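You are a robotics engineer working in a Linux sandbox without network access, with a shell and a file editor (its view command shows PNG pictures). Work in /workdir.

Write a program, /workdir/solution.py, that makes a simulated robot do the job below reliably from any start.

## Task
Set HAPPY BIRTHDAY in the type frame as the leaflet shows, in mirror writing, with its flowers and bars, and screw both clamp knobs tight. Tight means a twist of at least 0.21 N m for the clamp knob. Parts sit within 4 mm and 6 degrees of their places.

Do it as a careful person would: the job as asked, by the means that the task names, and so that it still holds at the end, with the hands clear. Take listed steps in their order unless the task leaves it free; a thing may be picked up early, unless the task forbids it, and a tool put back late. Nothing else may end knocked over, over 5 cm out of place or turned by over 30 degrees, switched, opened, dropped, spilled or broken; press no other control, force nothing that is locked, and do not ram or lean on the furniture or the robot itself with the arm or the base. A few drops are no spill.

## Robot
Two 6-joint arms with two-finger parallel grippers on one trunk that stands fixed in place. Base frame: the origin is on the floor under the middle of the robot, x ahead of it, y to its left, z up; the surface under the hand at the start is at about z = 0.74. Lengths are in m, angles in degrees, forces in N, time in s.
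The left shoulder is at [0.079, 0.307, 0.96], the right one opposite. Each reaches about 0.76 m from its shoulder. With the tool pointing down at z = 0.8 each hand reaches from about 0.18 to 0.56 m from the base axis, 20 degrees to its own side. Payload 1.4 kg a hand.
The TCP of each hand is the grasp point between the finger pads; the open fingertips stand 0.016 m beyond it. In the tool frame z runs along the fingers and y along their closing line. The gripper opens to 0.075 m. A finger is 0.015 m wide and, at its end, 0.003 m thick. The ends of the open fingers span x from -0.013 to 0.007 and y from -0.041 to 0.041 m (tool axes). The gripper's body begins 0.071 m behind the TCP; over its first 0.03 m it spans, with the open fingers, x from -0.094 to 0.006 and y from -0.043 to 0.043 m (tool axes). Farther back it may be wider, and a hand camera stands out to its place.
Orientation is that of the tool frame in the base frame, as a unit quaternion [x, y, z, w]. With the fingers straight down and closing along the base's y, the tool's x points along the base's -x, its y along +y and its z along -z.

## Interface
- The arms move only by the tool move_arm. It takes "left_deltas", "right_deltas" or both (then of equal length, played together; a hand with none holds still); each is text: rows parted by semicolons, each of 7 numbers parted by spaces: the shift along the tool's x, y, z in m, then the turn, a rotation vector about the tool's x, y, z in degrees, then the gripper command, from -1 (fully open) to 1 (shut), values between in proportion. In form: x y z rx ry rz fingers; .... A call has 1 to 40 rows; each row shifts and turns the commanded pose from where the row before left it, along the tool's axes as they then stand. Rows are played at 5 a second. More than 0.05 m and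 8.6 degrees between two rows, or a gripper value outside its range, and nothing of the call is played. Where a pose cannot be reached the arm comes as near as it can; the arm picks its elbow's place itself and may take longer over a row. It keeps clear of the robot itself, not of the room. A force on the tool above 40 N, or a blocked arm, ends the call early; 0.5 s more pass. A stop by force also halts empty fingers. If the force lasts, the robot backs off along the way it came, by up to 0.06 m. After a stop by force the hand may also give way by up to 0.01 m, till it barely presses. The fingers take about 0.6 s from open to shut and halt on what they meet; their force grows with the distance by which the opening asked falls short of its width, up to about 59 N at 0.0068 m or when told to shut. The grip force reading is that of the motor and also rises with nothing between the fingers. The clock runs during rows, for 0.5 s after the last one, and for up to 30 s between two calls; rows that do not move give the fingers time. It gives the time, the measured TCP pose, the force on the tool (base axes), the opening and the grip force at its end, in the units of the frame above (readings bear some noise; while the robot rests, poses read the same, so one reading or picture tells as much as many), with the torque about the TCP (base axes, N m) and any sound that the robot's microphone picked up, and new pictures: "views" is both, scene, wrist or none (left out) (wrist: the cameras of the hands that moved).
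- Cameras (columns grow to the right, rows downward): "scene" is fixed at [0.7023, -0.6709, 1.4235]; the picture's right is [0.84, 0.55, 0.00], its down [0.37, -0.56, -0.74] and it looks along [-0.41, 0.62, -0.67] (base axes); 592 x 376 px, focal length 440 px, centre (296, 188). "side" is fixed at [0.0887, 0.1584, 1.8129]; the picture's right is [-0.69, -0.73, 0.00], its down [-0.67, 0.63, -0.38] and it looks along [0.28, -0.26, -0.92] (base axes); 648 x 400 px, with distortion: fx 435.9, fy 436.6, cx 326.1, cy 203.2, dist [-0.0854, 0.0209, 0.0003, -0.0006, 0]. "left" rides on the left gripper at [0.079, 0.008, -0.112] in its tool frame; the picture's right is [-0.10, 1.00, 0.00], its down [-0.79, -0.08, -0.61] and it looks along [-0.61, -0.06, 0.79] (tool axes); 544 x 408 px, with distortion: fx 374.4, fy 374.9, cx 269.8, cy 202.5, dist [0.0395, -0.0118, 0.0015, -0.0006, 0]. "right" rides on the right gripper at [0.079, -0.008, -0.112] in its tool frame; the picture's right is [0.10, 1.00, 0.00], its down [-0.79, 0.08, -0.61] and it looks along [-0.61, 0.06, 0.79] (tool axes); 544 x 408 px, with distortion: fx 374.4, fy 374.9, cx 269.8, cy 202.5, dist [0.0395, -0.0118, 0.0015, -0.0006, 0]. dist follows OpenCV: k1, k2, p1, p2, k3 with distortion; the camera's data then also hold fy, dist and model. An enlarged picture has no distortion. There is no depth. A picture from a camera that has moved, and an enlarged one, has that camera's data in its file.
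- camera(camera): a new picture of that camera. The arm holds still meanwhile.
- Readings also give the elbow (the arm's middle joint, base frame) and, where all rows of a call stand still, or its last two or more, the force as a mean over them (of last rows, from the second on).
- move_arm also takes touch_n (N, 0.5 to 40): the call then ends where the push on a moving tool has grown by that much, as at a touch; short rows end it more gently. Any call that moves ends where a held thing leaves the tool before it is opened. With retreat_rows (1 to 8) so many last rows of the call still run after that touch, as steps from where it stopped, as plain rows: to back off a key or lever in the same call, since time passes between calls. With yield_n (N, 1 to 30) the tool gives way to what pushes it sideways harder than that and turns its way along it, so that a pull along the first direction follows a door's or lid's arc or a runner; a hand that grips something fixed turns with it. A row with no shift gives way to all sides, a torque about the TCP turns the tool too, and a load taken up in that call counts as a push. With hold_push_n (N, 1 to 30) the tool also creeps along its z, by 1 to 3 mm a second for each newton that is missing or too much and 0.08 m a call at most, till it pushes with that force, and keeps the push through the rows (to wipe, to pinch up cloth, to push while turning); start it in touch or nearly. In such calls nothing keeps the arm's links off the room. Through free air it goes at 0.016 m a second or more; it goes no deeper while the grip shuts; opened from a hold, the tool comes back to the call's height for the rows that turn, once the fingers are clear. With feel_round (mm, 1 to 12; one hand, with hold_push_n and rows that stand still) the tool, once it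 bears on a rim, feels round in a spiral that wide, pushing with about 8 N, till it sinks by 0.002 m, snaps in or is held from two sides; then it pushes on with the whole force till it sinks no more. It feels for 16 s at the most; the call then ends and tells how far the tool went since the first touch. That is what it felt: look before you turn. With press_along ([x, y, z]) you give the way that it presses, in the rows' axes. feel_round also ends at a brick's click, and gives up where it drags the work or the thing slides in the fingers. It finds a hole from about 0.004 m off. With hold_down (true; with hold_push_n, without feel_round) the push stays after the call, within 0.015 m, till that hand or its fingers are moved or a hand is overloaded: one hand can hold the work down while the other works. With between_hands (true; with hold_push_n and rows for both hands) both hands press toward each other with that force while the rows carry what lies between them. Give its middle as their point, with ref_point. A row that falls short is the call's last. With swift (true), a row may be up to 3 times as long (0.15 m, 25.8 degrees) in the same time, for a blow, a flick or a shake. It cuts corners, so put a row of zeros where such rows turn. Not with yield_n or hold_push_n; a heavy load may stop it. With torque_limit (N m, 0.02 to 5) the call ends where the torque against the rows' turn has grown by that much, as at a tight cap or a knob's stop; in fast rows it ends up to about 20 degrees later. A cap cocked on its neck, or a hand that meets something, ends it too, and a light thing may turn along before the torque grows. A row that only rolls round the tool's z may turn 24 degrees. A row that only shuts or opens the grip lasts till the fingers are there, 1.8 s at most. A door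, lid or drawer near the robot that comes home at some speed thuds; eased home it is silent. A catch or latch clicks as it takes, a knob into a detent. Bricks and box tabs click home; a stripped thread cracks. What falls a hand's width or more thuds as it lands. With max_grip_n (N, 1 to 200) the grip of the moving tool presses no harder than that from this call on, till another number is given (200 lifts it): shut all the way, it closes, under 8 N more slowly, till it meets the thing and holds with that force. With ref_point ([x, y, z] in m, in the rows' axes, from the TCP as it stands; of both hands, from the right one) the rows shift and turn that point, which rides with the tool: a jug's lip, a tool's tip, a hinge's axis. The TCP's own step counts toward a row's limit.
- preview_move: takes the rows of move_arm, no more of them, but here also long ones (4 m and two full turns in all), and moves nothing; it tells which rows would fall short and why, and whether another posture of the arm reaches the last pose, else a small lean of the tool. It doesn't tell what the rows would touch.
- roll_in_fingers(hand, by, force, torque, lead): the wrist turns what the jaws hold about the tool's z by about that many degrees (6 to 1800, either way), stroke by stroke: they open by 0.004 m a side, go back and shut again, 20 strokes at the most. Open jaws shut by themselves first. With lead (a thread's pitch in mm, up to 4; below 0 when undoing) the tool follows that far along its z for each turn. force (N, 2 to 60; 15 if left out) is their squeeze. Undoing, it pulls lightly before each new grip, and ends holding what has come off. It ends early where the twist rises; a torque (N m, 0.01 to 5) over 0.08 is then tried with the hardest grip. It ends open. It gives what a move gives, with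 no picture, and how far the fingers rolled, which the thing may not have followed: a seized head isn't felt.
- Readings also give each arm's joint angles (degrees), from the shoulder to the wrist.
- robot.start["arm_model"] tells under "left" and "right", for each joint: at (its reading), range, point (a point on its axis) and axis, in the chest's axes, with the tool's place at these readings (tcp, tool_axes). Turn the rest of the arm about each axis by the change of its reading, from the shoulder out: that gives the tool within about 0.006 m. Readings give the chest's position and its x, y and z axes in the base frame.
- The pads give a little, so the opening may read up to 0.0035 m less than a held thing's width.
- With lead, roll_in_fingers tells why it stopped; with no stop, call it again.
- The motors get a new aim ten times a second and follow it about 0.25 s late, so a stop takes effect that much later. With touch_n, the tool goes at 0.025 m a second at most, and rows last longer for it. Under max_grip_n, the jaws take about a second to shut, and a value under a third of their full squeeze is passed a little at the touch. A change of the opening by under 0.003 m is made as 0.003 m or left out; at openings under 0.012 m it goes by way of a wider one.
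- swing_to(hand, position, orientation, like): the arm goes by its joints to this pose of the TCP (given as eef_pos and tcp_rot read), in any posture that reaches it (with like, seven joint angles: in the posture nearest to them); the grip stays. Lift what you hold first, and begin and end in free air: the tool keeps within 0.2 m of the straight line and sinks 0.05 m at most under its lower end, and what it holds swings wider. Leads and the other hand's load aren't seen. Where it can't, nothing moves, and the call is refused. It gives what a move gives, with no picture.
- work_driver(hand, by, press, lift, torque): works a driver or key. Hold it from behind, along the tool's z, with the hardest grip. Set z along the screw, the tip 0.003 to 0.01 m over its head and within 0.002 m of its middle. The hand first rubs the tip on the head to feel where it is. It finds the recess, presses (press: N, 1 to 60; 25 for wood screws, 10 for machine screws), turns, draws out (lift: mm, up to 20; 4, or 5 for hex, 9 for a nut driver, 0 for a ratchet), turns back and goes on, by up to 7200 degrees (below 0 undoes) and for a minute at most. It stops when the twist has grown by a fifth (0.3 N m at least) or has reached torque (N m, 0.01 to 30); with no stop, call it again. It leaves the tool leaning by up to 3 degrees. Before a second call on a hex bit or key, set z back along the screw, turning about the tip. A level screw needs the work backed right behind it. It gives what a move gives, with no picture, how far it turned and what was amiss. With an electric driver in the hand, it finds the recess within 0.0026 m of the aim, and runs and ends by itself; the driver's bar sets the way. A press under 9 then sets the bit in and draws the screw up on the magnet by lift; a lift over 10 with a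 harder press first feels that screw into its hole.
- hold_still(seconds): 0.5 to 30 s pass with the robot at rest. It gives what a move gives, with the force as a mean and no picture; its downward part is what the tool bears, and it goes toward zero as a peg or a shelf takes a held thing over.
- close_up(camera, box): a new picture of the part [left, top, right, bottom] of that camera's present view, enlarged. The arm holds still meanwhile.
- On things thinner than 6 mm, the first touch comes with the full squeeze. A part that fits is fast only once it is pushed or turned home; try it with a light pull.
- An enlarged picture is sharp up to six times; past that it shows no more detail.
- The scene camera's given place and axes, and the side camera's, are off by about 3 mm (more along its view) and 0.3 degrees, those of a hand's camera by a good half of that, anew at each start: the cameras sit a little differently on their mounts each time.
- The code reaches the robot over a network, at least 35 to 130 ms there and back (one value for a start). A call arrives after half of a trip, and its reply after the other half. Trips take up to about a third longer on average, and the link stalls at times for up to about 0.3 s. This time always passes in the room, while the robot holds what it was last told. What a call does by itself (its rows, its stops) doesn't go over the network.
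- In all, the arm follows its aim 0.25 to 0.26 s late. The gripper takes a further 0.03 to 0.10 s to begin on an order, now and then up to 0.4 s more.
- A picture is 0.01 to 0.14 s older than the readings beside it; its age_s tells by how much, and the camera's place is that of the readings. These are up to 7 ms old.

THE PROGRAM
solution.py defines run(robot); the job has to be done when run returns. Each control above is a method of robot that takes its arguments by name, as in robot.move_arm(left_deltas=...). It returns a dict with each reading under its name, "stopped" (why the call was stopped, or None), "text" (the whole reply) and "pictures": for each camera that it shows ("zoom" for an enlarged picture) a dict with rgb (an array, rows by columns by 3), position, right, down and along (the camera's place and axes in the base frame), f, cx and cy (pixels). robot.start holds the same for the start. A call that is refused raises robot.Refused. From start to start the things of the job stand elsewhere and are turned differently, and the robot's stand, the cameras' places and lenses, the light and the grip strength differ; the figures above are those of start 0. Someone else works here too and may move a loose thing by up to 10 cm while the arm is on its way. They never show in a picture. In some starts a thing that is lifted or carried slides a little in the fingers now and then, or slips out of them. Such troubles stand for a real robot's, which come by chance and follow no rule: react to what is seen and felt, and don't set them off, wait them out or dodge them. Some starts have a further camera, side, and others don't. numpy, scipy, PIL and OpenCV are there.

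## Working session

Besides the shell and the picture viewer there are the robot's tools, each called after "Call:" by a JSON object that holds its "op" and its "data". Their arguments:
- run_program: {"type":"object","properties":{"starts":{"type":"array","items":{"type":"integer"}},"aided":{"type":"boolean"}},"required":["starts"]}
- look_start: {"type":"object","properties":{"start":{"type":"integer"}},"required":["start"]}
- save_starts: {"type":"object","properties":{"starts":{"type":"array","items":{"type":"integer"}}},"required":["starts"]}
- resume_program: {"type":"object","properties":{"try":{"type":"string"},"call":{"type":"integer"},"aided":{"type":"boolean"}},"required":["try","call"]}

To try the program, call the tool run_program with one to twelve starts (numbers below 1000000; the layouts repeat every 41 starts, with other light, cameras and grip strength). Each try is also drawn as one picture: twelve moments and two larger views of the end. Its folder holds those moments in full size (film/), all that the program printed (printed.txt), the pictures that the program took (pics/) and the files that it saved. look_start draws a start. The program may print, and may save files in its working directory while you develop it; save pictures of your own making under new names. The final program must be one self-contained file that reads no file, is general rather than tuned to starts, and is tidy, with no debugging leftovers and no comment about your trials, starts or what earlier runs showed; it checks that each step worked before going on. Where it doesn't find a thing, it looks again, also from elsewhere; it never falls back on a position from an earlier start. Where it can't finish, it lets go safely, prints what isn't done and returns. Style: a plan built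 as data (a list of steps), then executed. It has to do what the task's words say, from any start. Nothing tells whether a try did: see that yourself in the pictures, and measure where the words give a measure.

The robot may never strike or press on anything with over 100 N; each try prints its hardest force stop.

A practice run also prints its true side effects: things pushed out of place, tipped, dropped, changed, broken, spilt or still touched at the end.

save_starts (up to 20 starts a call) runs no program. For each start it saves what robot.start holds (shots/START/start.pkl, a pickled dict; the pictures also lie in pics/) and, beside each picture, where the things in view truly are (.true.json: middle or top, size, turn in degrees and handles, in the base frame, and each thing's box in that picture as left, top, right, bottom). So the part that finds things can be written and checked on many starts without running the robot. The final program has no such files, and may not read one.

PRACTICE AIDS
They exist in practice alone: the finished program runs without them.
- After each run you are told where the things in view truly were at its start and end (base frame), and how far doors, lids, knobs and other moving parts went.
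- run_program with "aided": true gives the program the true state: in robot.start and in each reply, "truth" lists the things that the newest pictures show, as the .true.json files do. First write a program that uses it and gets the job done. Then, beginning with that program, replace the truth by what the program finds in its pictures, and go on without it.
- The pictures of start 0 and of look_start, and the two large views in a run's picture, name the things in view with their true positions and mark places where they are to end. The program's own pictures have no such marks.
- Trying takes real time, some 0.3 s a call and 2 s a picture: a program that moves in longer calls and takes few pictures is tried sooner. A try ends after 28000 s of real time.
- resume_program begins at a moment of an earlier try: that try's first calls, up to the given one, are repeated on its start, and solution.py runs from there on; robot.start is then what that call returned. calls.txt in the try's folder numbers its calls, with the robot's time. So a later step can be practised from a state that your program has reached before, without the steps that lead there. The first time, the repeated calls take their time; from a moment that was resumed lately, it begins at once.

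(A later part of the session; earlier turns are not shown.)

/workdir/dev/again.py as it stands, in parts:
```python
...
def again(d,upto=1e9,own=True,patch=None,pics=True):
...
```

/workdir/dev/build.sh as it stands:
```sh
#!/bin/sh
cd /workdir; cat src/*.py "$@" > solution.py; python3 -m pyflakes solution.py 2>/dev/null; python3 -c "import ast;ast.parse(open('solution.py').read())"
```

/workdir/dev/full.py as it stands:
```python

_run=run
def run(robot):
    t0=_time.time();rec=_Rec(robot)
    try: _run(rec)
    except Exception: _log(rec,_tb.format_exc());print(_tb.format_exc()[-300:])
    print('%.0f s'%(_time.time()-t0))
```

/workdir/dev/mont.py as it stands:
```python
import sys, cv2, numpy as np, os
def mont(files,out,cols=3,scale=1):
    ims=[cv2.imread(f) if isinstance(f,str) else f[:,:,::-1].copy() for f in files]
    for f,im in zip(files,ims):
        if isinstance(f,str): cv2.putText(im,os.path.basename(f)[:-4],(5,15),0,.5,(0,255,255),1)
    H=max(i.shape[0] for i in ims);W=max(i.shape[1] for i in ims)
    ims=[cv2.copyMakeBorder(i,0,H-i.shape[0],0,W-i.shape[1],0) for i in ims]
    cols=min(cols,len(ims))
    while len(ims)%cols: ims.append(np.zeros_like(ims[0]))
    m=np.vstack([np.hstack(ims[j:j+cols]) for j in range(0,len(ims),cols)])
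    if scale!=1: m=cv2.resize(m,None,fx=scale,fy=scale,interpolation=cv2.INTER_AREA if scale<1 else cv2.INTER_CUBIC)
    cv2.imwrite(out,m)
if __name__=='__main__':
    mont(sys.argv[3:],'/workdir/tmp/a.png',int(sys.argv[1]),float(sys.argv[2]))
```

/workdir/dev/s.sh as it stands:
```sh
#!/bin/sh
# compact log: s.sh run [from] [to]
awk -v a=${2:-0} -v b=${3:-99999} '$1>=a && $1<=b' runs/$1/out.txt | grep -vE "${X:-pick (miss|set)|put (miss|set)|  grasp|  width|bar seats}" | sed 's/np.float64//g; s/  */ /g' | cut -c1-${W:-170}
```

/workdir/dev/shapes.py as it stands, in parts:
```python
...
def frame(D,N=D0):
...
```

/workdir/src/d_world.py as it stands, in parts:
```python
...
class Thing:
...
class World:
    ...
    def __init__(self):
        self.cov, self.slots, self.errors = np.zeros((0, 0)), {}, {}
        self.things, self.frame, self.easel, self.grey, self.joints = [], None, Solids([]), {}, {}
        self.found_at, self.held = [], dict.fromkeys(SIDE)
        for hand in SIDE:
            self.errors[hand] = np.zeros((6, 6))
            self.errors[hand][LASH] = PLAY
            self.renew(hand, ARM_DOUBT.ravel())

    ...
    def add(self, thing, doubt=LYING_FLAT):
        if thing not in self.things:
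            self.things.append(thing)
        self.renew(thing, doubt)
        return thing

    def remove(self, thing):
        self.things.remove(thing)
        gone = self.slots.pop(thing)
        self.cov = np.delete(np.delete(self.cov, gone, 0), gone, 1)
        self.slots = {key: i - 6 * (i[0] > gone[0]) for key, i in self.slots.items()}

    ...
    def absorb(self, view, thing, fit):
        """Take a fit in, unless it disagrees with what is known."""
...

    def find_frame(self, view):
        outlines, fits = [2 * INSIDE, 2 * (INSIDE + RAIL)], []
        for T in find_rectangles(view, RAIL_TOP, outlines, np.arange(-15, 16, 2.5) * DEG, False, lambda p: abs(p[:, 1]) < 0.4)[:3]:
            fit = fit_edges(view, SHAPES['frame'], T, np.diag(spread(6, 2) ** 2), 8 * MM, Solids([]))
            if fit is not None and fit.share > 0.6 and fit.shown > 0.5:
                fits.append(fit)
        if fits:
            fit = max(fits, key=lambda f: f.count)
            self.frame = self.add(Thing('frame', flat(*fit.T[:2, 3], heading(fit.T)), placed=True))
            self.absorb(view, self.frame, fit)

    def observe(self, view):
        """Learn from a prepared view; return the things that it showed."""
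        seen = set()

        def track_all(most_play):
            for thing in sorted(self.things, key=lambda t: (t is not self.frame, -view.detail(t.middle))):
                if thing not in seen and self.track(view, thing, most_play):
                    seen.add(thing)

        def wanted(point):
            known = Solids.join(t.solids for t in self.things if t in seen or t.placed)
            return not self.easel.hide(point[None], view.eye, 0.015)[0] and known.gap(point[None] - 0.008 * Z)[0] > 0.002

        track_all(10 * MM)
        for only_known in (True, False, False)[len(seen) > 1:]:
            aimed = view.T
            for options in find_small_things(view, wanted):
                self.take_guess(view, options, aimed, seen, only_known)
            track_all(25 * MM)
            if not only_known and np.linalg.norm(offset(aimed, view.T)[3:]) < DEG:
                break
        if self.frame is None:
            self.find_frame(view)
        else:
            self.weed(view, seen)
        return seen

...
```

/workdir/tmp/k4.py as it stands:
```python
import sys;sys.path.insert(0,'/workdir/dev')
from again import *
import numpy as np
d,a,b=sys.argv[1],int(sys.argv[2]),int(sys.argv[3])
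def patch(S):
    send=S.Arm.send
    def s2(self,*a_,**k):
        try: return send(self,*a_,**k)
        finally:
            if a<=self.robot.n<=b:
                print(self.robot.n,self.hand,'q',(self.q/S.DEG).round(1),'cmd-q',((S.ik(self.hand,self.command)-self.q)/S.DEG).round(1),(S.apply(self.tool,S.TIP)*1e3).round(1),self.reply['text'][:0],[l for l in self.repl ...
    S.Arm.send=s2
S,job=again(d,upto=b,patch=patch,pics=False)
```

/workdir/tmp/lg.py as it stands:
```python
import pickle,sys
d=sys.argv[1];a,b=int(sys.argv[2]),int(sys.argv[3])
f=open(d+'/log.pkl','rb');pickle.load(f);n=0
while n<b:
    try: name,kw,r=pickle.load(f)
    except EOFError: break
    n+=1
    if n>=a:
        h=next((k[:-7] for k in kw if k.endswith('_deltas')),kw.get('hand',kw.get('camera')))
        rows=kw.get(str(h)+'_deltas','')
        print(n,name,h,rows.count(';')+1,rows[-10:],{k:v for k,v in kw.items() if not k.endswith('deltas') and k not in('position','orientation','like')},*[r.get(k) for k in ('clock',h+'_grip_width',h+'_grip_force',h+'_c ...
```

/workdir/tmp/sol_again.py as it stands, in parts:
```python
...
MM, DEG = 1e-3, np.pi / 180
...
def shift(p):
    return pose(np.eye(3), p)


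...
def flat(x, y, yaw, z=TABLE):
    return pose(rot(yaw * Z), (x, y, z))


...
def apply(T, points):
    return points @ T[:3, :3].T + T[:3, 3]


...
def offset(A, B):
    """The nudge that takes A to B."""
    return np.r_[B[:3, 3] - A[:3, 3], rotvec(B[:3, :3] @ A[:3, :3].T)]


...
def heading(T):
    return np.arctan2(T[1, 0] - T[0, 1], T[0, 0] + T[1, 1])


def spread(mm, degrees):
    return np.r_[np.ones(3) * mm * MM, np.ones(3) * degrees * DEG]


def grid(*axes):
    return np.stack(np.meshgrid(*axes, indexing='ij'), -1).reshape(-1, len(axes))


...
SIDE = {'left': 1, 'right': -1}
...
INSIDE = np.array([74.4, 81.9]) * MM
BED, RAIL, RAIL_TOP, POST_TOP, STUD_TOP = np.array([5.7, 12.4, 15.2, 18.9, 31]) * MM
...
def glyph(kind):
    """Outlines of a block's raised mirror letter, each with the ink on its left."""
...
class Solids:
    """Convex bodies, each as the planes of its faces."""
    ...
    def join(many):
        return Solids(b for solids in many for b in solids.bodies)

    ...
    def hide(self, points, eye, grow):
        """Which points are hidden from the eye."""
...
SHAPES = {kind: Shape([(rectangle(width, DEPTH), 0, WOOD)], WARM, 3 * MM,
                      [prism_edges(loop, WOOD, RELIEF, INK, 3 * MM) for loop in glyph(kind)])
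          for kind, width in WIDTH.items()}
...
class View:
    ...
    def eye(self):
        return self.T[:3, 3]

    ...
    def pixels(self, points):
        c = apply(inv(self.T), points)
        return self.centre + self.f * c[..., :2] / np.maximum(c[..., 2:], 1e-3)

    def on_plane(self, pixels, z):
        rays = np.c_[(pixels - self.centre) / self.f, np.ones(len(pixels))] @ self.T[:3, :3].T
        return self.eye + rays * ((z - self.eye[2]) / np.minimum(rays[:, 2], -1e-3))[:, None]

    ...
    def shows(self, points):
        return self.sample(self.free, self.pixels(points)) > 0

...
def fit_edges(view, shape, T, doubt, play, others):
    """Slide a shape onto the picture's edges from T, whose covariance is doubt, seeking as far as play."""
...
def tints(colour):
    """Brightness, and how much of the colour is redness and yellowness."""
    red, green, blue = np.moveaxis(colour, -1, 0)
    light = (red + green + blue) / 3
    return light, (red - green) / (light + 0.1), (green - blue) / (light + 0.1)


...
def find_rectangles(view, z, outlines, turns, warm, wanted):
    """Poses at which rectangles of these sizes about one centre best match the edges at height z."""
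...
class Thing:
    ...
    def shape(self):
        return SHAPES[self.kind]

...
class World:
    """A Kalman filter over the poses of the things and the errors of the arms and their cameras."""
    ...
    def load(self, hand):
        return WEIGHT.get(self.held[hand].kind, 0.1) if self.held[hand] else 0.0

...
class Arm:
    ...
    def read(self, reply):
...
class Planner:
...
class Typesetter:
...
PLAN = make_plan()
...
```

```bash
cd /workdir; X=zzz dev/s.sh 019_start6 480 700 | grep -v "knob grip\|knob seen\|  grasp" | cut -c1-150 | head -70; for r in "015_start0 175" "016_start1 411" "016_start4 585" "016_start4 832"; do set -- $r; echo $r; X=zzz dev/s.sh $1 $(($2-7)) $2 | grep -v grasp | tail -5| cut -c1-140; done
```

```text
 481 863 lies True [ 0.2 0.4 0. -0. -0. 0.5]
 481 863 == set Y of BIRTHDAY
 481 863 move Y left cost 0.8 direct [0.563 0.086] [-7.134 0. 25.256] [ 0.5 0. -0.866] 0.0479
 485 870 pick miss True [-0.4 -0.5 0.3 -0.1 -0. -0. ]
 485 870 pick set [-0.4 -0.5 0.3 -0.1 -0. -0. ]
 486 872 width 0.0291 0.0299 57.8
 488 874 grasp [(array([ 0.1, 0. , -0.2, -0. , 0.5, 0. ]), 0.85), (array([ 0.4, 0. , -0.6, -0. , 0.9, 0.1]), 0.85)]
 490 879 grasp [(array([-0.2, -0.4, -0.2, 0. , -0.3, -0. ]), 0.65), (array([ 1.1, -0.6, -3.9, -0.1, -3.2, 0.1]), 0.68)]
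 492 881 grasp [(array([ 0. , -0.2, -0.1, 0. , -0. , 0. ]), 0.75), (array([ 0.4, -0.2, -1.2, -0. , -0.9, 0.1]), 0.81)]
 492 881 put miss [ 1.1 -1.3 0.9 -0.2 -0.4 -0. ]
 492 881 put set [ 1.1 -1.3 0.9 -0.2 -0.4 -0. ]
 494 883 grasp [(array([ 0.1, -0. , -0.1, -0. , 0.1, 0. ]), 0.73), (array([ 0.4, 0. , -0.7, -0. , -0. , 0.1]), 0.76)]
 494 883 put miss [-0.3 -0.7 0.9 -0.2 -0.2 -0.1]
 494 883 put set [-0.3 -0.7 0.9 -0.2 -0.2 -0.1]
 495 886 put down [0.1 3.7 1. 0.1 0.2 0.3]
 500 892 lies True [ 0.1 0.1 0. -0. -0. 0.1]
 500 892 == close up the second row
 500 892 short [(0.3), (0.9), (0.1), (0.1), (0.5), (0.2), (0.3), (0.2)]
 500 892 == lay the clamp bar
 500 892 move clamp right cost 1.5 direct [ 0.573 -0.157] [ 0. 7.134 32.356] [-0. -0.5 -0.866] 0.041499999999999995
 505 905 pick miss True [-0.8 -0.5 0.8 0.1 -0.1 0. ]
 505 905 pick set [-0.8 -0.5 0.8 0.1 -0.1 0. ]
 506 906 width 0.0234 0.0235 58.2
 508 908 grasp [(array([ 0.2, -0.2, -0.4, 0.2, -0.5, -0.2]), 0.62), (array([ 0.4, 0. , -0.8, 0.4, -0.5, -0.1]), 0.72)]
 510 912 grasp [(array([ 0.3, 0. , -0.3, 0.1, 0.1, 0.1]), 0.68), (array([ 0.6, 0.3, -0.8, 0.4, 0.2, 0.2]), 0.8)]
 512 914 grasp [(array([ 0.1, 0.3, -0.1, 0.1, 0. , 0. ]), 0.82), (array([-0.1, 0.4, 0.1, 0.4, -0.1, 0.2]), 0.82)]
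 512 914 put miss [ 0.4 1. 1.1 -0. 0.3 -0.2]
 512 914 put set [ 0.4 1. 1.1 -0. 0.3 -0.2]
 514 916 grasp [(array([ 0.1, 0.2, -0.2, 0.1, 0. , -0. ]), 0.79), (array([ 0.2, 0.3, -0.3, 0.4, 0.1, 0.1]), 0.79)]
 514 916 put miss [ 0.9 0.3 -0.3 -0.1 -0.1 -0.1]
 514 916 put set [ 0.9 0.3 -0.3 -0.1 -0.1 -0.1]
 515 921 put down [-3.5 8.3 10. 2.3 1.1 -0.2]
 518 924 lies True [ 6.6 2.1 0.1 0.1 0. -4. ]
 520 927 inspected 0.0031632174036852288 [ 5.2 1.8 0.2 0.1 0. -3.2]
 520 927 == start knob 1 on its stud
 520 927 move knob right cost 4.9 direct [ 0.497 -0.191] [-0. -1. 30.] [ 0. 0. -1.] 0.043
 524 933 pick miss True [-0.3 -1.5 -1.2 -0.1 0.1 -1.3]
 525 935 pick set [-1.4 -0.4 -1.1 0.3 0.2 -0.1]
 526 936 width 0.0244 0.025 57.9
 528 938 grasp [(array([ 0.3, -0.2, 0.1, -0. , -0. , -0. ]), 0.71), (array([-0.2, -0.1, 1. , 0. , 2.1, -0. ]), 0.72)]
 530 946 grasp [(array([-0. , 0.1, 0. , 0. , -0. , -0. ]), 0.79), (array([-0.2, 0.1, -0. , 0.1, -0.7, -0. ]), 0.79)]
 532 948 grasp [(array([ 0., 0., -0., 0., -0., -0.]), 0.82), (array([ 0. , 0. , -0.3, -0. , -0.5, -0. ]), 0.79)]
 532 948 put miss [-0.1 0.7 -1.3 0. 0. 0.2]
 532 948 put set [-0.1 0.7 -1.3 0. 0. 0.2]
 534 950 grasp [(array([-0. , -0.1, -0. , -0. , -0. , -0. ]), 0.75), (array([ 0. , -0.1, -0.3, 0. , -0.4, -0. ]), 0.75)]
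 534 950 put miss [-1.9 -1.4 -1.8 -0.4 0.4 -0.1]
 536 952 put set [ 0. 0.1 -1.5 0.1 -0.1 -1.5]
 537 954 put down [ 0.1 0. 3.6 -0. -0. -0.5]
 537 954 knob pressed [248. 12.] [-55.065 -49.989 26.573]
 539 964 knob pulled [-56.359 -47.551 26.294] [-0.327 -1.162 0.577] [0.5, 0.8, -10.1]
 541 967 == screw knob 1 tight
 547 986 stroke False 26.0 [156. -76.] [0.04, 0.05, 0.09] 0.0247
 554 1008 stroke False 25.4 [156. -76.] [0.09, 0.08, 0.06] 0.0247
 561 1028 stroke False 24.8 [156. -76.] [0.07, 0.07, 0.07] 0.0247
 571 1053 stroke False 24.1 [156. -76.] [0.02, 0.09, 0.07] 0.0247
 578 1074 stroke False 23.5 [156. -76.] [0.07, 0.08, 0.11] 0.0244
 583 1089 stroke False 22.9 [156. 78.667] [0.23] 0.0247
 592 1102 stroke True 23.0 [156. 136.] [0.43, 0.34, 0.34, 0.48, 0.45] 0.0244
 614 1131 stroke True 23.3 [156. 88.] [0.2, 0.05, 0.07, 0.05, 0.07, 0.07, 0.08, 0.06, 0.08, 0.08, 0.11, 0.04, 0.06, 0.04, 0.06, 0.07, 0.04] 0.0244
 639 1165 stroke True 23.0 [156. 88.] [0.02, 0.08, 0.09, 0.04, 0.04, 0.13, 0.06, 0.08, 0.06, 0.08, 0.07, 0.05, 0.06, 0.09, 0.07, 0.07, 0.08] 0.0244
 649 1186 stroke False 22.8 [156. -76.] [0.09, 0.04, 0.07] 0.0247
 657 1208 stroke False 22.1 [156. -76.] [0.04, 0.03, 0.04] 0.0247
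 664 1230 stroke False 21.4 [156. -76.] [0.06, 0.1, 0.19] 0.0247
 677 1252 stroke True 20.8 [156. 136.] [0.4, 0.34, 0.4, 0.54, 0.57] 0.0244
 679 1254 == start knob 2 on its stud
 679 1254 move knob right cost 8.0 direct [ 0.629 -0.295] [-7.134 0. 28.356] [ 0.5 0. -0.866] 0.043
 683 1262 pick miss True [-4.2 -6.6 -2.3 -0.1 0.5 -0.4]
 687 1267 pick set [ 0.8 -5.9 -0.9 -0.1 -0.7 -0.5]
 688 1268 width 0.0244 0.025 58.1
 690 1271 grasp [(array([ 0.1, 0. , -0. , -0. , -0. , 0. ]), 0.53), (array([ 0.9, -0.1, -1.1, -0.1, -0.7, 0.1]), 0.61)]
015_start0 175
 172 393 grip [ 0.8 -0.2 23.1] [ 0.4 -0.8] 23 F [-1.0, 1.8, 2.3] [-0.06, -0.14, -0.01] 0.0248 
 173 397 roll [ 0.6 -0.3 22.4] [ 0.2 -0.3] -52 F [-2.6, 3.0, 0.8] [0.0, -0.01, 0.33] 0.0248 
 174 401 roll [ 1. -5.6 22.5] [-0.4 0.8] -133 F [1.4, -3.6, -1.1] [0.01, -0.01, 0.16] 0.024 
 175 404 STOPPED move_arm stopped in row 9 (left hand): the held thing left the tool; the commanded pose is now the measured one
 175 404 Traceback (most recent call last):
016_start1 411
 408 1051 probe 23 26.3 [-0.04, 0.0, 0.65] 0.026 []
 409 1053 probe 20 23.2 [0.01, 0.05, 0.58] 0.0262 []
 410 1054 probe 17 19.7 [0.03, 0.03, 0.46] 0.0262 []
 411 1057 STOPPED move_arm stopped in row 6 (left hand): the held thing left the tool; the commanded pose is now the measured one
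 411 1057 TROUBLE probe the left arm was stopped in row 6 (left hand): the held thing left the tool; the commanded pose is now the measured 
016_start4 585
 585 1395 STOPPED move_arm stopped in row 16 (right hand): the held thing left the tool; the commanded pose is now the measured one
 585 1395 stroke False 7.4 37 [136. -92.] 0.01 stopped in row 16 (right hand): the held thing left the tool; the commanded pose is now the m
016_start4 832
 832 1901 STOPPED move_arm stopped in row 6 (right hand): the held thing left the tool; the commanded pose is now the measured one
 832 1901 stroke False 21.8 84 [108. -36.] 0.01 stopped in row 6 (right hand): the held thing left the tool; the commanded pose is now the m
```

```bash
cd /workdir; python3 dev/mont.py 3 0.55 runs/019_start6/o0514.jpg runs/019_start6/o0518.jpg runs/019_start6/o0520.jpg runs/019_start6/o0681.jpg runs/019_start6/o0683.jpg runs/019_start6/o0690.jpg; python3 tmp/lg.py runs/019_start6 514 517;python3 tmp/lg.py runs/019_start6 680 692; python3 tmp/k4.py runs/019_start6 680 691 | cut -c1-330
```

```text
514 camera right 1  {'camera': 'right'} None None None None None None
515 move_arm right 20  1.0000000 {} 920.9 0.0234 58.2 [-5.4, -6.1, 4.6] [0.51, 0.03, 0.01] None
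516 move_arm right 1  0.1626667 {} 921.9 0.0315 0.4 [-2.4, -2.9, 2.7] [0.02, 0.07, -0.01] None
517 move_arm right 6  0.1626667 {} 923.6 0.0315 0.1 [1.0, 0.3, -2.9] [0.04, -0.01, 0.02] None
680 move_arm right 24 -0.1466667 {} 1259.9 0.0434 0.0 [-6.3, 0.0, 0.9] [0.0, 0.03, 0.02] None
681 camera right 1  {'camera': 'right'} None None None None None None
682 move_arm right 8 -0.1466667 {} 1262.3 0.0434 0.0 [-0.4, -0.1, 2.0] [-0.02, 0.09, -0.04] None
683 camera right 1  {'camera': 'right'} None None None None None None
684 move_arm right 4 -0.1466667 {} 1263.9 0.0434 0.0 [0.5, -0.9, -0.5] [-0.03, 0.04, 0.02] None
685 move_arm right 3 -0.1466667 {} 1265.0 0.0434 0.1 [2.7, -0.6, -0.3] [-0.06, 0.08, 0.02] None
686 move_arm right 3 -0.1466667 {} 1266.2 0.0434 0.0 [4.5, -0.4, -0.4] [0.04, 0.04, 0.0] None
687 move_arm right 3 -0.1466667 {} 1267.4 0.0434 0.0 [2.5, 0.0, 0.1] [-0.01, -0.04, -0.01] None
688 move_arm right 1  1.0000000 {'max_grip_n': 200} 1268.4 0.0244 58.1 [0.4, 0.3, -0.5] [0.07, -0.08, -0.02] None
689 move_arm right 8  1.0000000 {} 1270.6 0.0244 57.9 [-0.3, 1.1, -2.2] [0.01, -0.09, -0.01] None
690 camera right 1  {'camera': 'right'} None None None None None None
691 move_arm right 27  1.0000000 {} 1273.4 0.0 40.6 [0.6, -0.6, -0.8] [-0.01, 0.03, -0.04] stopped in row 8 (right hand): the held thing left the tool; the commanded pose is now the measured one
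692 move_arm right 1  1.0000000 {} 1274.2 0.0 40.9 [0.3, 0.5, 0.0] [0.01, 0.02, 0.0] None
680 right q [ 1.3 54.7 67.  27.2 92.  -2. ] cmd-q [ 0.4  2.6 -2.4 -0.5  0.   0.5] [ 625.7 -303.1  788.3]  []
682 right q [ 1.7 58.1 69.2 21.8 91.4 -2.7] cmd-q [ 1.   2.5 -0.9 -0.4 -0.2 -0.5] [ 625.3 -301.6  752.2]  []
684 right q [ 1.7 58.  69.1 21.1 91.5 -2.5] cmd-q [ 1.   0.7 -0.8 -1.   0.2  0.6] [ 627.6 -301.4  752.3]  []
685 right q [ 1.7 58.  69.1 20.7 91.5 -2.4] cmd-q [ 1.   0.6 -0.8 -0.7  0.2  0.5] [ 629.3 -301.3  752.9]  []
686 right q [ 1.8 58.  69.2 20.4 91.6 -2.5] cmd-q [ 1.   0.6 -0.9 -0.4  0.1 -0. ] [ 630.8 -301.2  753.5]  []
687 right q [ 1.7 58.  69.2 20.5 91.5 -2.5] cmd-q [ 1.   0.6 -0.9  1.1  0.4 -0.1] [ 630.2 -301.   753.1]  []
688 right q [ 1.8 58.  69.2 20.7 91.4 -2.5] cmd-q [ 1.   0.6 -0.9  0.9  0.5 -0.1] [ 629.5 -300.7  752.8]  []
689 right q [ 1.4 53.7 66.7 27.8 91.4 -2.5] cmd-q [ 0.4 -1.2 -2.4  0.7  0.3 -0.2] [ 626.8 -301.1  796.5]  []
691 right q [  9.8  53.6  64.4  38.7  85.8 -24.9] cmd-q [-0. -0.  0. -0. -0. -0.] [ 591.4 -225.7  796.6]  ['stopped in row 8 (right hand): the held thing left the tool; the commanded pose is now the measured one']
691 right q [  9.8  53.6  64.4  38.7  85.8 -24.9] cmd-q [-0. -0.  0. -0. -0. -0.] [ 591.4 -225.7  796.6]  ['stopped in row 8 (right hand): the held thing left the tool; the commanded pose is now the measured one']
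replay: upto
```

View /workdir/tmp/a.png

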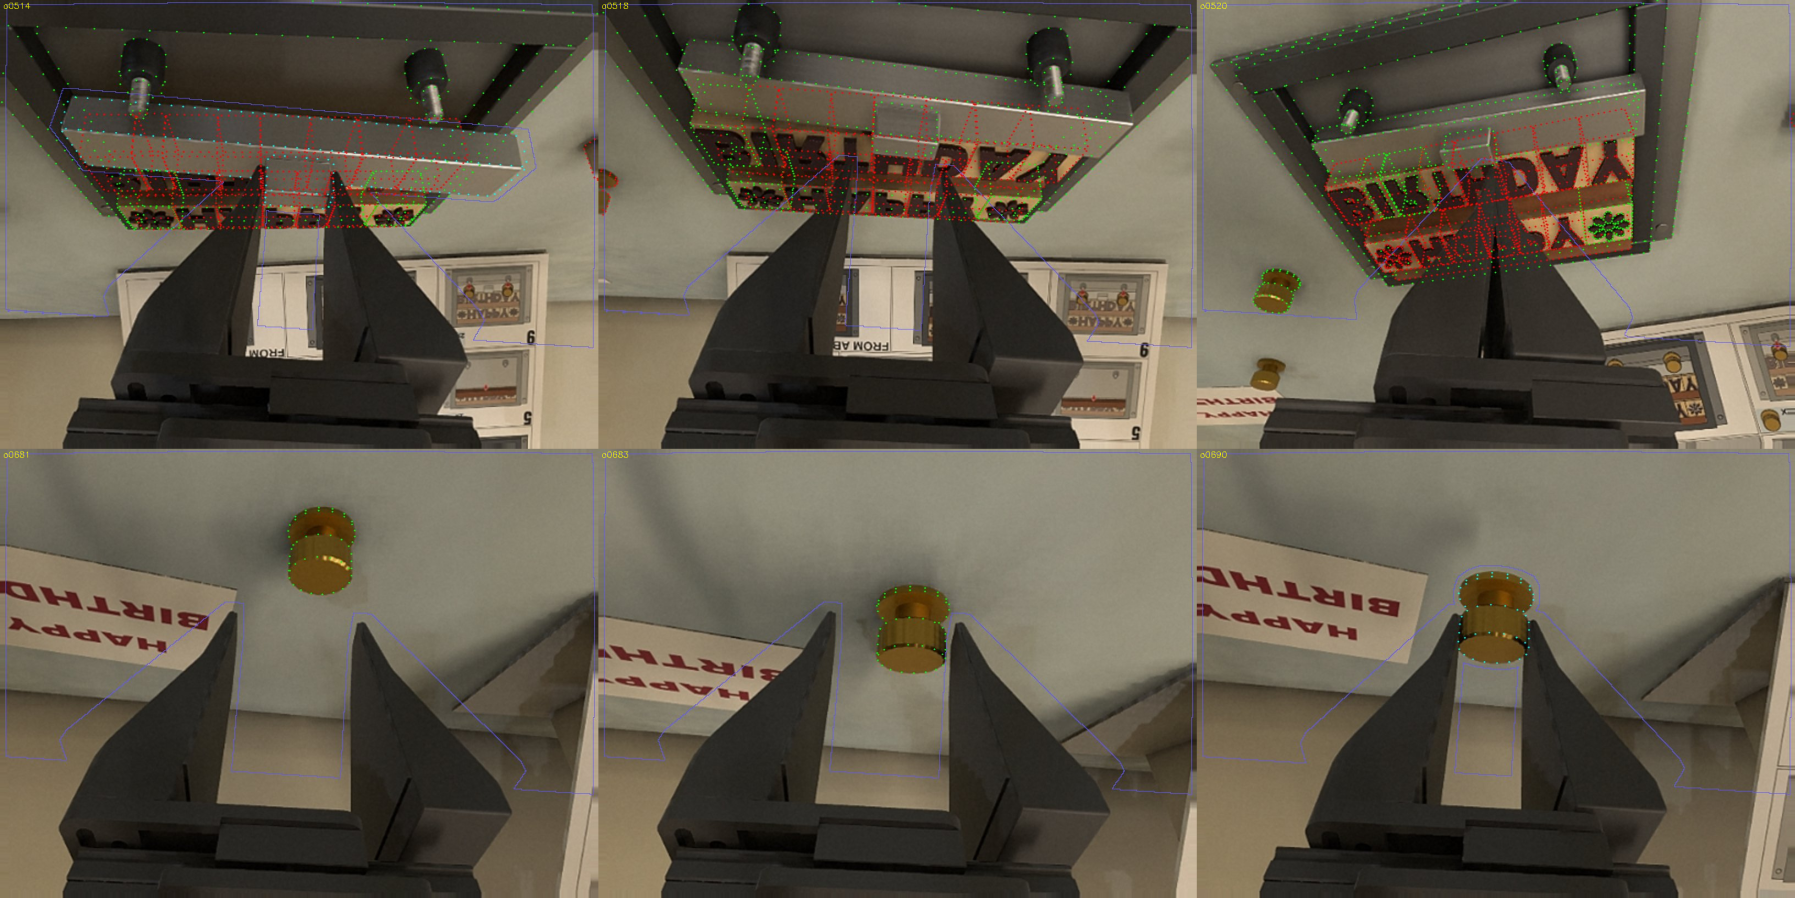

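```bash
cd /workdir; ls -la dev; head -50 dev/res*.py 2>/dev/null; cat runs/019_start6/calls.txt | sed -n '498,503p' | cut -c1-200; du -sh runs; df -h /workdir | tail -1
```

```text
total 112
drwxr-xr-x 2 agent agent 4096 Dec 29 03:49 .
drwxr-xr-x 9 agent agent 4096 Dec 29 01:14 ..
-rw-r--r-- 1 agent agent 1950 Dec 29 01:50 again.py
-rwxr-xr-x 1 agent agent  163 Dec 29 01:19 build.sh
-rw-r--r-- 1 agent agent 1247 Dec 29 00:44 e1.py
-rw-r--r-- 1 agent agent 2964 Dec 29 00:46 e2.py
-rw-r--r-- 1 agent agent 2355 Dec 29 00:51 e3.py
-rw-r--r-- 1 agent agent 1691 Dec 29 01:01 e4.py
-rw-r--r-- 1 agent agent 1268 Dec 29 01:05 e5.py
-rw-r--r-- 1 agent agent  199 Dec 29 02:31 full.py
-rw-r--r-- 1 agent agent 3147 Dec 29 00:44 kin.py
-rw-r--r-- 1 agent agent  837 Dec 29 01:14 load.py
-rw-r--r-- 1 agent agent  833 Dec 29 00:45 mont.py
-rw-r--r-- 1 agent agent 1627 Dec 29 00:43 ortho.py
-rw-r--r-- 1 agent agent 2308 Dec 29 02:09 rec.py
-rw-r--r-- 1 agent agent 1996 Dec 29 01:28 replay.py
-rwxr-xr-x 1 agent agent  244 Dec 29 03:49 s.sh
-rw-r--r-- 1 agent agent 4726 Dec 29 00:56 shapes.py
-rw-r--r-- 1 agent agent 5296 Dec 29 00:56 trk.py
-rw-r--r-- 1 agent agent 1276 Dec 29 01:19 x1.py
-rw-r--r-- 1 agent agent  271 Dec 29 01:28 x2.py
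-rw-r--r-- 1 agent agent  887 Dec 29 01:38 x3.py
-rw-r--r-- 1 agent agent 1039 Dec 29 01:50 x4.py
-rw-r--r-- 1 agent agent  584 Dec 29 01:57 x5.py
-rw-r--r-- 1 agent agent 3802 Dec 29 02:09 x6.py
-rw-r--r-- 1 agent agent  999 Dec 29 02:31 x7.py
498 890.2 s move_arm
499 892.1 s move_arm
500 892.2 s camera
501 898.1 s move_arm
502 903.0 s move_arm
503 903.0 s camera
1.2G	runs
/dev/vda        252G  3.2G   78G   4% /
```

```bash
cd /workdir; ls runs/019_start6/film; cat runs/019_start6/printed.txt | tail -5 | cut -c1-300; grep -h "put down" runs/01[789]*/out.txt | sed 's/.*\[//; s/\]//' | awk '{printf "%s ",$3}'; echo; python3 dev/mont.py 2 1 $(ls runs/019_start6/film/* | tail -2)
```

```text
00_0s.png
01_46s.png
02_89s.png
03_146s.png
04_213s.png
05_297s.png
06_459s.png
07_639s.png
08_841s.png
09_983s.png
10_1151s.png
11_1290s.png
Stopped: the knob slipped from the fingers. Not done: start knob 2 on its stud; screw knob 2 tight; take the hands clear.
1281 s
1. 1.1 1.5 0.7 2. 1.3 1.5 1.7 1.3 2.8 6.2 1.4 2.4 0.5 0.9 3.1 0.6 1.4 1.1 2.1 1. 0.8 0.3 0.8 1.6 0.8 0.6 0.9 5.8 4.9 19.6 6.7 5. 0.8 -0.2 -0. 0.4 1.2 1.2 -0.2 10.4 10.1 10.5 10.7 10. 10.4 9.7 0. 2. 1.7 1. 0.5 1.9 1.4 0.3 1.2 0.6 1.8 1.2 1.3 2.2 1.8 0.3 3.2 0.6 2.8 4.6 1.1 0.3 2.8 2.4 1.1 1.8 1.5 0.5 4.1 4.2 4.8 0.5 1. 0.6 0.5 1.5 1.2 0.8 0.7 1.4 1.4 0.8 1.1 3.7 2.7 0.8 1.8 1.7 1.8 1.4 1.2 0.9 1. 10. 3.6 
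```

View /workdir/tmp/a.png

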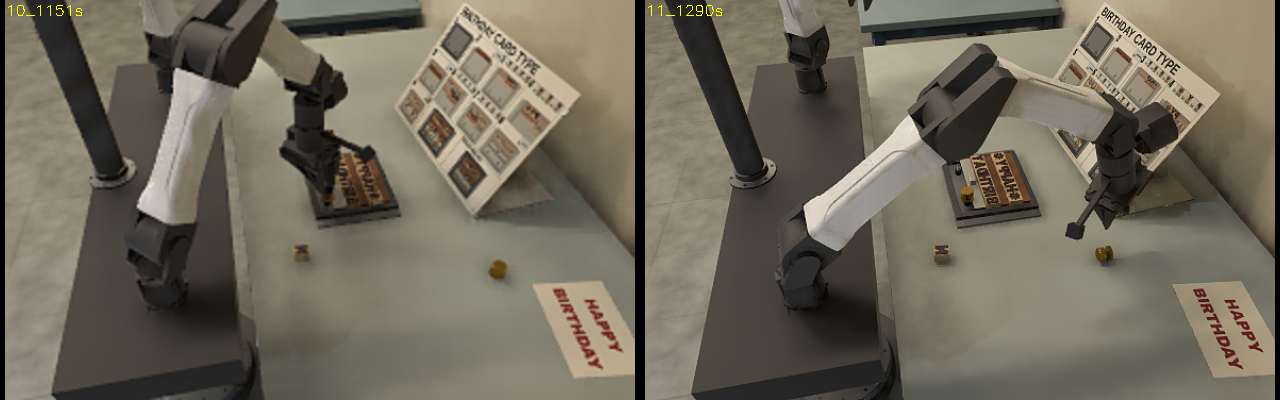

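```bash
cd /workdir; cat > dev/ckpt.py <<'E'

import pickle as _pickle, sys as _sys, types as _types
_mod=_sys.modules['solmod']=_types.ModuleType('solmod')
for _k,_v in list(globals().items()):
    if isinstance(_v,type) and _v.__module__==__name__: _v.__module__='solmod';setattr(_mod,_k,_v)
def _save(job,step,name=None):
    st=dict(step=step,n=job.robot.n,start=job.robot.start,job={k:v for k,v in job.__dict__.items() if k not in('robot','arms','planner')},
            arms={h:{k:v for k,v in a.__dict__.items() if k not in('robot','view','reply')} for h,a in job.arms.items()})
    _pickle.dump(st,open(name or 's%04d.pkl'%job.robot.n,'wb'))
def _load(robot,path):
    st=_pickle.load(open(path,'rb'));robot.start=st['start'];robot.n=st['n']
    job=Typesetter(robot);job.__dict__.update(st['job']);job.planner=Planner(job.world)
    for k,v in World().__dict__.items(): job.world.__dict__.setdefault(k,v)
    for h,a in job.arms.items(): a.__dict__.update(st['arms'][h])
    return job,st['step']
_carry=carry_out
def carry_out(job,step):
    if step in PLAN: _save(job,PLAN.index(step))
    return _carry(job,step)
E
cat > dev/mkstates.py <<'E'
import sys;sys.path.insert(0,'/workdir/dev')
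from again import *
d=sys.argv[1]
def patch(S): exec(open('/workdir/dev/ckpt.py').read(),S.__dict__)
S,job=again(d,patch=patch,pics=False,upto=int(sys.argv[2]) if len(sys.argv)>2 else 1e9)
os.system('cp /workdir/tmp/again/s*.pkl '+d)
E
for r in "019_start6 692" "019_start5 700"; do set -- $r; python3 dev/mkstates.py runs/$1 $2; ls runs/$1/s0*.pkl | sed 's/.*s0//; s/.pkl//' | tr '\n' ' '; done; grep -h "  width" runs/01[789]*/out.txt | awk '{printf "%.1f/%.1f ", ($4-$5)*1000,$5*1000}' | tr ' ' '\n' | sort | uniq -c | awk '{printf "%s:%s ",$2,$1}'
```

```text
replay: upto
000 014 057 080 100 122 141 161 180 206 228 250 260 295 316 353 374 411 446 481 500 520 541 679 The type is set and both knobs are tight.
49 s
000 020 041 064 083 117 137 158 179 200 221 242 251 285 306 330 357 396 420 441 462 484 505 575 596 694 -0.1/23.5:2 -0.6/25.0:4 -0.6/29.9:1 -0.7/29.9:2 -0.8/18.0:1 -0.8/29.9:34 -0.9/22.0:1 -0.9/29.9:11 -1.0/18.0:4 -1.0/19.0:1 -1.0/20.0:1 -1.0/29.9:13 -1.1/18.0:4 -1.1/19.0:1 -1.1/29.9:15 -1.2/18.0:8 -29.9/29.9:2 
```

```bash
cd /workdir; cat > tmp/cs.py <<'E'
import sys;sys.path.insert(0,'/workdir/dev')
from again import *
import numpy as np,pickle
d=sys.argv[1];out={k:[] for k in range(7)}
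def patch(S):
    look=S.Typesetter.look
    def l2(self,arm):
        seen=look(self,arm);view=arm.view;w=self.world
        if w.frame is None or view.eye[2]<0.89: return seen
        lab=np.zeros(view.free.shape,np.uint8)
        px=lambda T,p:np.clip(view.pixels(S.apply(T,p)),-1e4,1e4).round().astype(np.int32)
        for t in sorted(w.things,key=lambda t:(t.kind!='frame',-np.linalg.norm(t.middle-view.eye))):
            m={'frame':1,'bar':4,'knob':5,'clamp':6}.get(t.kind,2) if t in seen else 9
            for h in t.shape.hulls: cv2.fillConvexPoly(lab,cv2.convexHull(px(t.T,h)),m)
            if m==2:
                for z in (S.WOOD,S.RELIEF): cv2.fillPoly(lab,[px(t.T,np.c_[l,np.full(len(l),z)]) for l in S.glyph(t.kind)],3)
        light,red,yel=S.tints(view.colour);F=np.dstack([np.log(light+.05),red,yel])
        for k in range(7):
            ys,xs=np.nonzero(cv2.erode(((lab==k)&(view.free>0)).astype(np.uint8),np.ones((3,3))))
            if len(ys)>50:
                i=np.random.choice(len(ys),60);P=view.on_plane(np.c_[xs[i],ys[i]].astype(float),S.TABLE)
                ok=(P[:,0]>.25)&(P[:,0]<.7)&(abs(P[:,1])<.5)&~w.easel.hide(P,view.eye,.02)
                out[k].append(F[ys[i],xs[i]][ok])
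        return seen
    S.Typesetter.look=l2
S,job=again(d,patch=patch,pics=False,upto=690)
pickle.dump({k:np.vstack(v) for k,v in out.items() if v},open('/workdir/tmp/cs_%s.pkl'%os.path.basename(d),'wb'))
E
for r in 019_start5 019_start6 019_start3 017_start0 017_start1 016_start4 018_start2; do python3 tmp/cs.py runs/$r >/dev/null 2>&1; done
python3 - <<'E'
import pickle,glob,numpy as np
np.set_printoptions(precision=2,suppress=True,linewidth=200)
D={f[7:-4]:pickle.load(open(f,'rb')) for f in sorted(glob.glob('tmp/cs_*.pkl'))}
for k,n in enumerate('table frame wood ink bar brass steel'.split()):
    print(n,' '.join(str(np.median(d[k],0)) for d in D.values() if k in d))
    A=np.vstack([d[k] for d in D.values() if k in d]);print('    ',np.percentile(A,[5,25,50,75,95],axis=0).T.round(2).tolist())
E
```

```text
table [0.04 0.   0.  ] [0.02 0.   0.  ] [ 0.02 -0.    0.  ] [0.04 0.   0.  ] [0.04 0.   0.  ] [0.03 0.   0.  ] [0.02 0.   0.  ]
     [[-0.33, -0.07, 0.03, 0.09, 0.21], [-0.01, -0.0, 0.0, 0.01, 0.01], [-0.02, -0.01, 0.0, 0.01, 0.02]]
frame [-0.4   0.03 -0.01] [-0.41  0.03 -0.03] [-0.49  0.02 -0.04] [-0.49  0.03 -0.03] [-0.49  0.03 -0.03] [-0.54  0.02 -0.03] [-0.5   0.02 -0.03]
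     [[-1.25, -0.79, -0.49, -0.24, 0.26], [-0.0, 0.02, 0.03, 0.04, 0.06], [-0.08, -0.05, -0.03, -0.0, 0.04]]
wood [-0.37  0.17  0.2 ] [-0.32  0.18  0.2 ] [-0.31  0.19  0.21] [-0.31  0.19  0.2 ] [-0.35  0.18  0.19] [-0.34  0.19  0.21] [-0.33  0.19  0.2 ]
     [[-0.86, -0.53, -0.33, -0.13, 0.1], [0.13, 0.16, 0.18, 0.2, 0.22], [0.13, 0.18, 0.2, 0.22, 0.25]]
ink [-0.78  0.23 -0.  ] [-1.04  0.3   0.  ] [-1.07  0.3  -0.  ] [-1.04  0.3   0.01] [-0.97  0.27 -0.02] [-1.09  0.28 -0.01] [-1.12  0.29 -0.01]
     [[-1.45, -1.21, -1.02, -0.84, -0.52], [0.17, 0.24, 0.28, 0.32, 0.36], [-0.05, -0.03, -0.01, 0.04, 0.16]]
bar [-0.58  0.4   0.21] [-0.71  0.4   0.22] [-0.6   0.41  0.21] [-0.55  0.43  0.22] [-0.63  0.41  0.2 ] [-0.67  0.41  0.21] [-0.66  0.41  0.22]
     [[-1.16, -0.86, -0.64, -0.5, -0.31], [0.23, 0.37, 0.41, 0.44, 0.48], [0.11, 0.18, 0.21, 0.23, 0.26]]
brass [-0.58  0.29  0.56] [-0.67  0.32  0.57] [-0.64  0.32  0.58] [-0.55  0.29  0.55] [-0.61  0.29  0.54] [-0.72  0.31  0.56] [-0.73  0.33  0.57]
     [[-1.52, -0.93, -0.65, -0.5, -0.06], [0.18, 0.25, 0.31, 0.34, 0.49], [0.34, 0.51, 0.56, 0.59, 0.68]]
steel [0.01 0.04 0.01] [-0.11  0.05  0.02] [ 0.03  0.05 -0.  ] [-0.2   0.04  0.01] [-0.03  0.03 -0.02] [-0.24  0.05  0.02] [-0.17  0.03  0.  ]
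     [[-0.6, -0.29, -0.13, 0.13, 0.62], [-0.01, 0.01, 0.03, 0.06, 0.08], [-0.09, -0.04, -0.0, 0.03, 0.08]]
```

```bash
cd /workdir; python3 - <<'E'
import re
def sub(f,a,b,n=1):
    s=open(f).read();assert s.count(a)>=1,(f,a);open(f,'w').write(s.replace(a,b) if n==0 else s.replace(a,b,n))
open('tmp/sub.py','w').write('''def sub(f,a,b,n=1):
    f='/workdir/src/'+f;s=open(f).read();assert s.count(a)>=1,(f,a);assert n==0 or s.count(a)==1,('many',f,a);open(f,'w').write(s.replace(a,b))
def between(f,a,b,new):
    f='/workdir/src/'+f;s=open(f).read();i=s.index(a);j=s.index(b,i) if b else len(s);open(f,'w').write(s[:i]+new+s[j:])
''')
E
cat > tmp/p1.py <<'E'
from sub import *
between('d_world.py','    def find_frame(self, view):','    def observe(self, view):','''    def find_frame(self, view):
        """Seek the frame. Its parallel edges also fit a rail's width off, so it is taken only once it wins clearly, in full view."""
        def fits(guesses):
            found = [fit_edges(view, SHAPES['frame'], T, np.diag(spread(6, 2) ** 2), 7 * MM, Solids([])) for T in guesses]
            return sorted((fit for fit in found if fit is not None and fit.shown > 0.45), key=lambda fit: -fit.share)

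        outlines, turns = [2 * INSIDE, 2 * (INSIDE + RAIL)], np.arange(-15, 16, 2.5) * DEG
        found = fits(find_rectangles(view, RAIL_TOP, outlines, turns, False, lambda p: abs(p[:, 1]) < 0.4)[:3])
        found = found and fits(found[0].T @ shift(d * RAIL) for d in grid([-1, 0, 1], [-1, 0, 1], [0]))
        if found and found[0].share > 0.6:
            best = found[0]
            self.frame_guess = flat(*best.T[:2, 3], heading(best.T))
            rivals = [fit.share for fit in found if np.linalg.norm(offset(fit.T, best.T)[:2]) > RAIL / 2]
            if best.shown > 0.7 and best.share > 0.05 + max(rivals, default=0):
                self.frame = self.add(Thing('frame', self.frame_guess, placed=True))
                if not self.absorb(view, self.frame, best):
                    self.frame = self.remove(self.frame)

''')
sub('d_world.py',"self.found_at, self.held = [], dict.fromkeys(SIDE)","self.frame_guess, self.found_at, self.held = None, [], dict.fromkeys(SIDE)")
E
cd tmp; python3 p1.py; cd ..; sh dev/build.sh dev/rec.py dev/full.py; cat > tmp/ff.py <<'E'
import sys;sys.path.insert(0,'/workdir/dev')
from again import *
import numpy as np
new=open('/workdir/src/d_world.py').read();i=new.index('    def find_frame(self, view):');j=new.index('    def observe(')
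import textwrap
code=textwrap.dedent(new[i:j]).replace('def find_frame','def ff').replace("        if best.shown > 0.7","        return best,rivals\n        if best.shown > 0.7")
d=sys.argv[1]
def patch(S):
    exec(code,S.__dict__);look=S.Typesetter.look
    def l2(self,arm):
        seen=look(self,arm);w=self.world
        if w.frame is not None and arm.view.shows(S.apply(w.frame.T,w.frame.shape.edges[:,:3])).mean()>.4:
            r=S.ff(w,arm.view)
            print(self.robot.n,r and ('%.2f/%.2f sh %.2f'%(r[0].share,max(r[1],default=0),r[0].shown),(S.offset(w.frame.T,r[0].T)[:2]*1e3).round().tolist()),end=' | ')
        return seen
    S.Typesetter.look=l2
S,job=again(d,patch=patch,pics=False,upto=44)
E
for r in 019_start2 019_start3 019_start5 019_start6 018_start2 017_start0 017_start1 016_start4; do echo -n "$r: "; python3 tmp/ff.py runs/$r; done
```

```text
019_start2: 6 ('0.94/0.65 sh 0.55', [1.0, -17.0]) | 12 ('0.60/0.47 sh 0.46', [-2.0, 1.0]) | 14 ('0.86/0.56 sh 0.67', [-1.0, -17.0]) | 20 ('0.69/0.46 sh 0.52', [0.0, -22.0]) | 22 ('0.94/0.73 sh 0.59', [0.0, -17.0]) | replay: upto
019_start3: 12 ('0.79/0.50 sh 0.61', [-1.0, 2.0]) | 16 ('0.89/0.60 sh 0.49', [1.0, 0.0]) | 21 ('0.90/0.69 sh 0.46', [0.0, -0.0]) | 35 ('0.79/0.53 sh 0.49', [-0.0, -3.0]) | replay: upto
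019_start5: 18 ('0.91/0.74 sh 0.54', [0.0, 0.0]) | 22 ('0.92/0.62 sh 0.50', [1.0, 0.0]) | 29 None | 36 None | replay: upto
019_start6: 12 ('0.91/0.67 sh 0.67', [-0.0, 1.0]) | 16 ('0.90/0.75 sh 0.61', [0.0, 0.0]) | 29 ('0.93/0.64 sh 0.63', [0.0, -0.0]) | 39 ('0.72/0.53 sh 0.60', [0.0, -3.0]) | replay: upto
018_start2: 12 ('0.77/0.63 sh 0.75', [0.0, -0.0]) | 16 None | 28 ('0.84/0.57 sh 0.69', [0.0, 0.0]) | 34 None | 39 ('0.90/0.80 sh 0.63', [1.0, 0.0]) | replay: upto
017_start0: 6 ('0.86/0.62 sh 0.60', [0.0, 0.0]) | 10 ('0.86/0.63 sh 0.58', [-1.0, -0.0]) | 24 ('0.78/0.59 sh 0.71', [-2.0, 1.0]) | 26 ('0.87/0.59 sh 0.61', [0.0, -0.0]) | replay: upto
017_start1: 6 ('0.93/0.61 sh 0.69', [-0.0, 0.0]) | 10 ('0.87/0.60 sh 0.45', [-0.0, 0.0]) | 14 ('0.81/0.61 sh 0.69', [0.0, -0.0]) | replay: upto
016_start4: 21 ('0.78/0.63 sh 0.71', [-0.0, -0.0]) | 28 None | 33 ('0.74/0.67 sh 0.60', [1.0, -3.0]) | 37 ('0.93/0.65 sh 0.57', [0.0, -0.0]) | replay: upto
```

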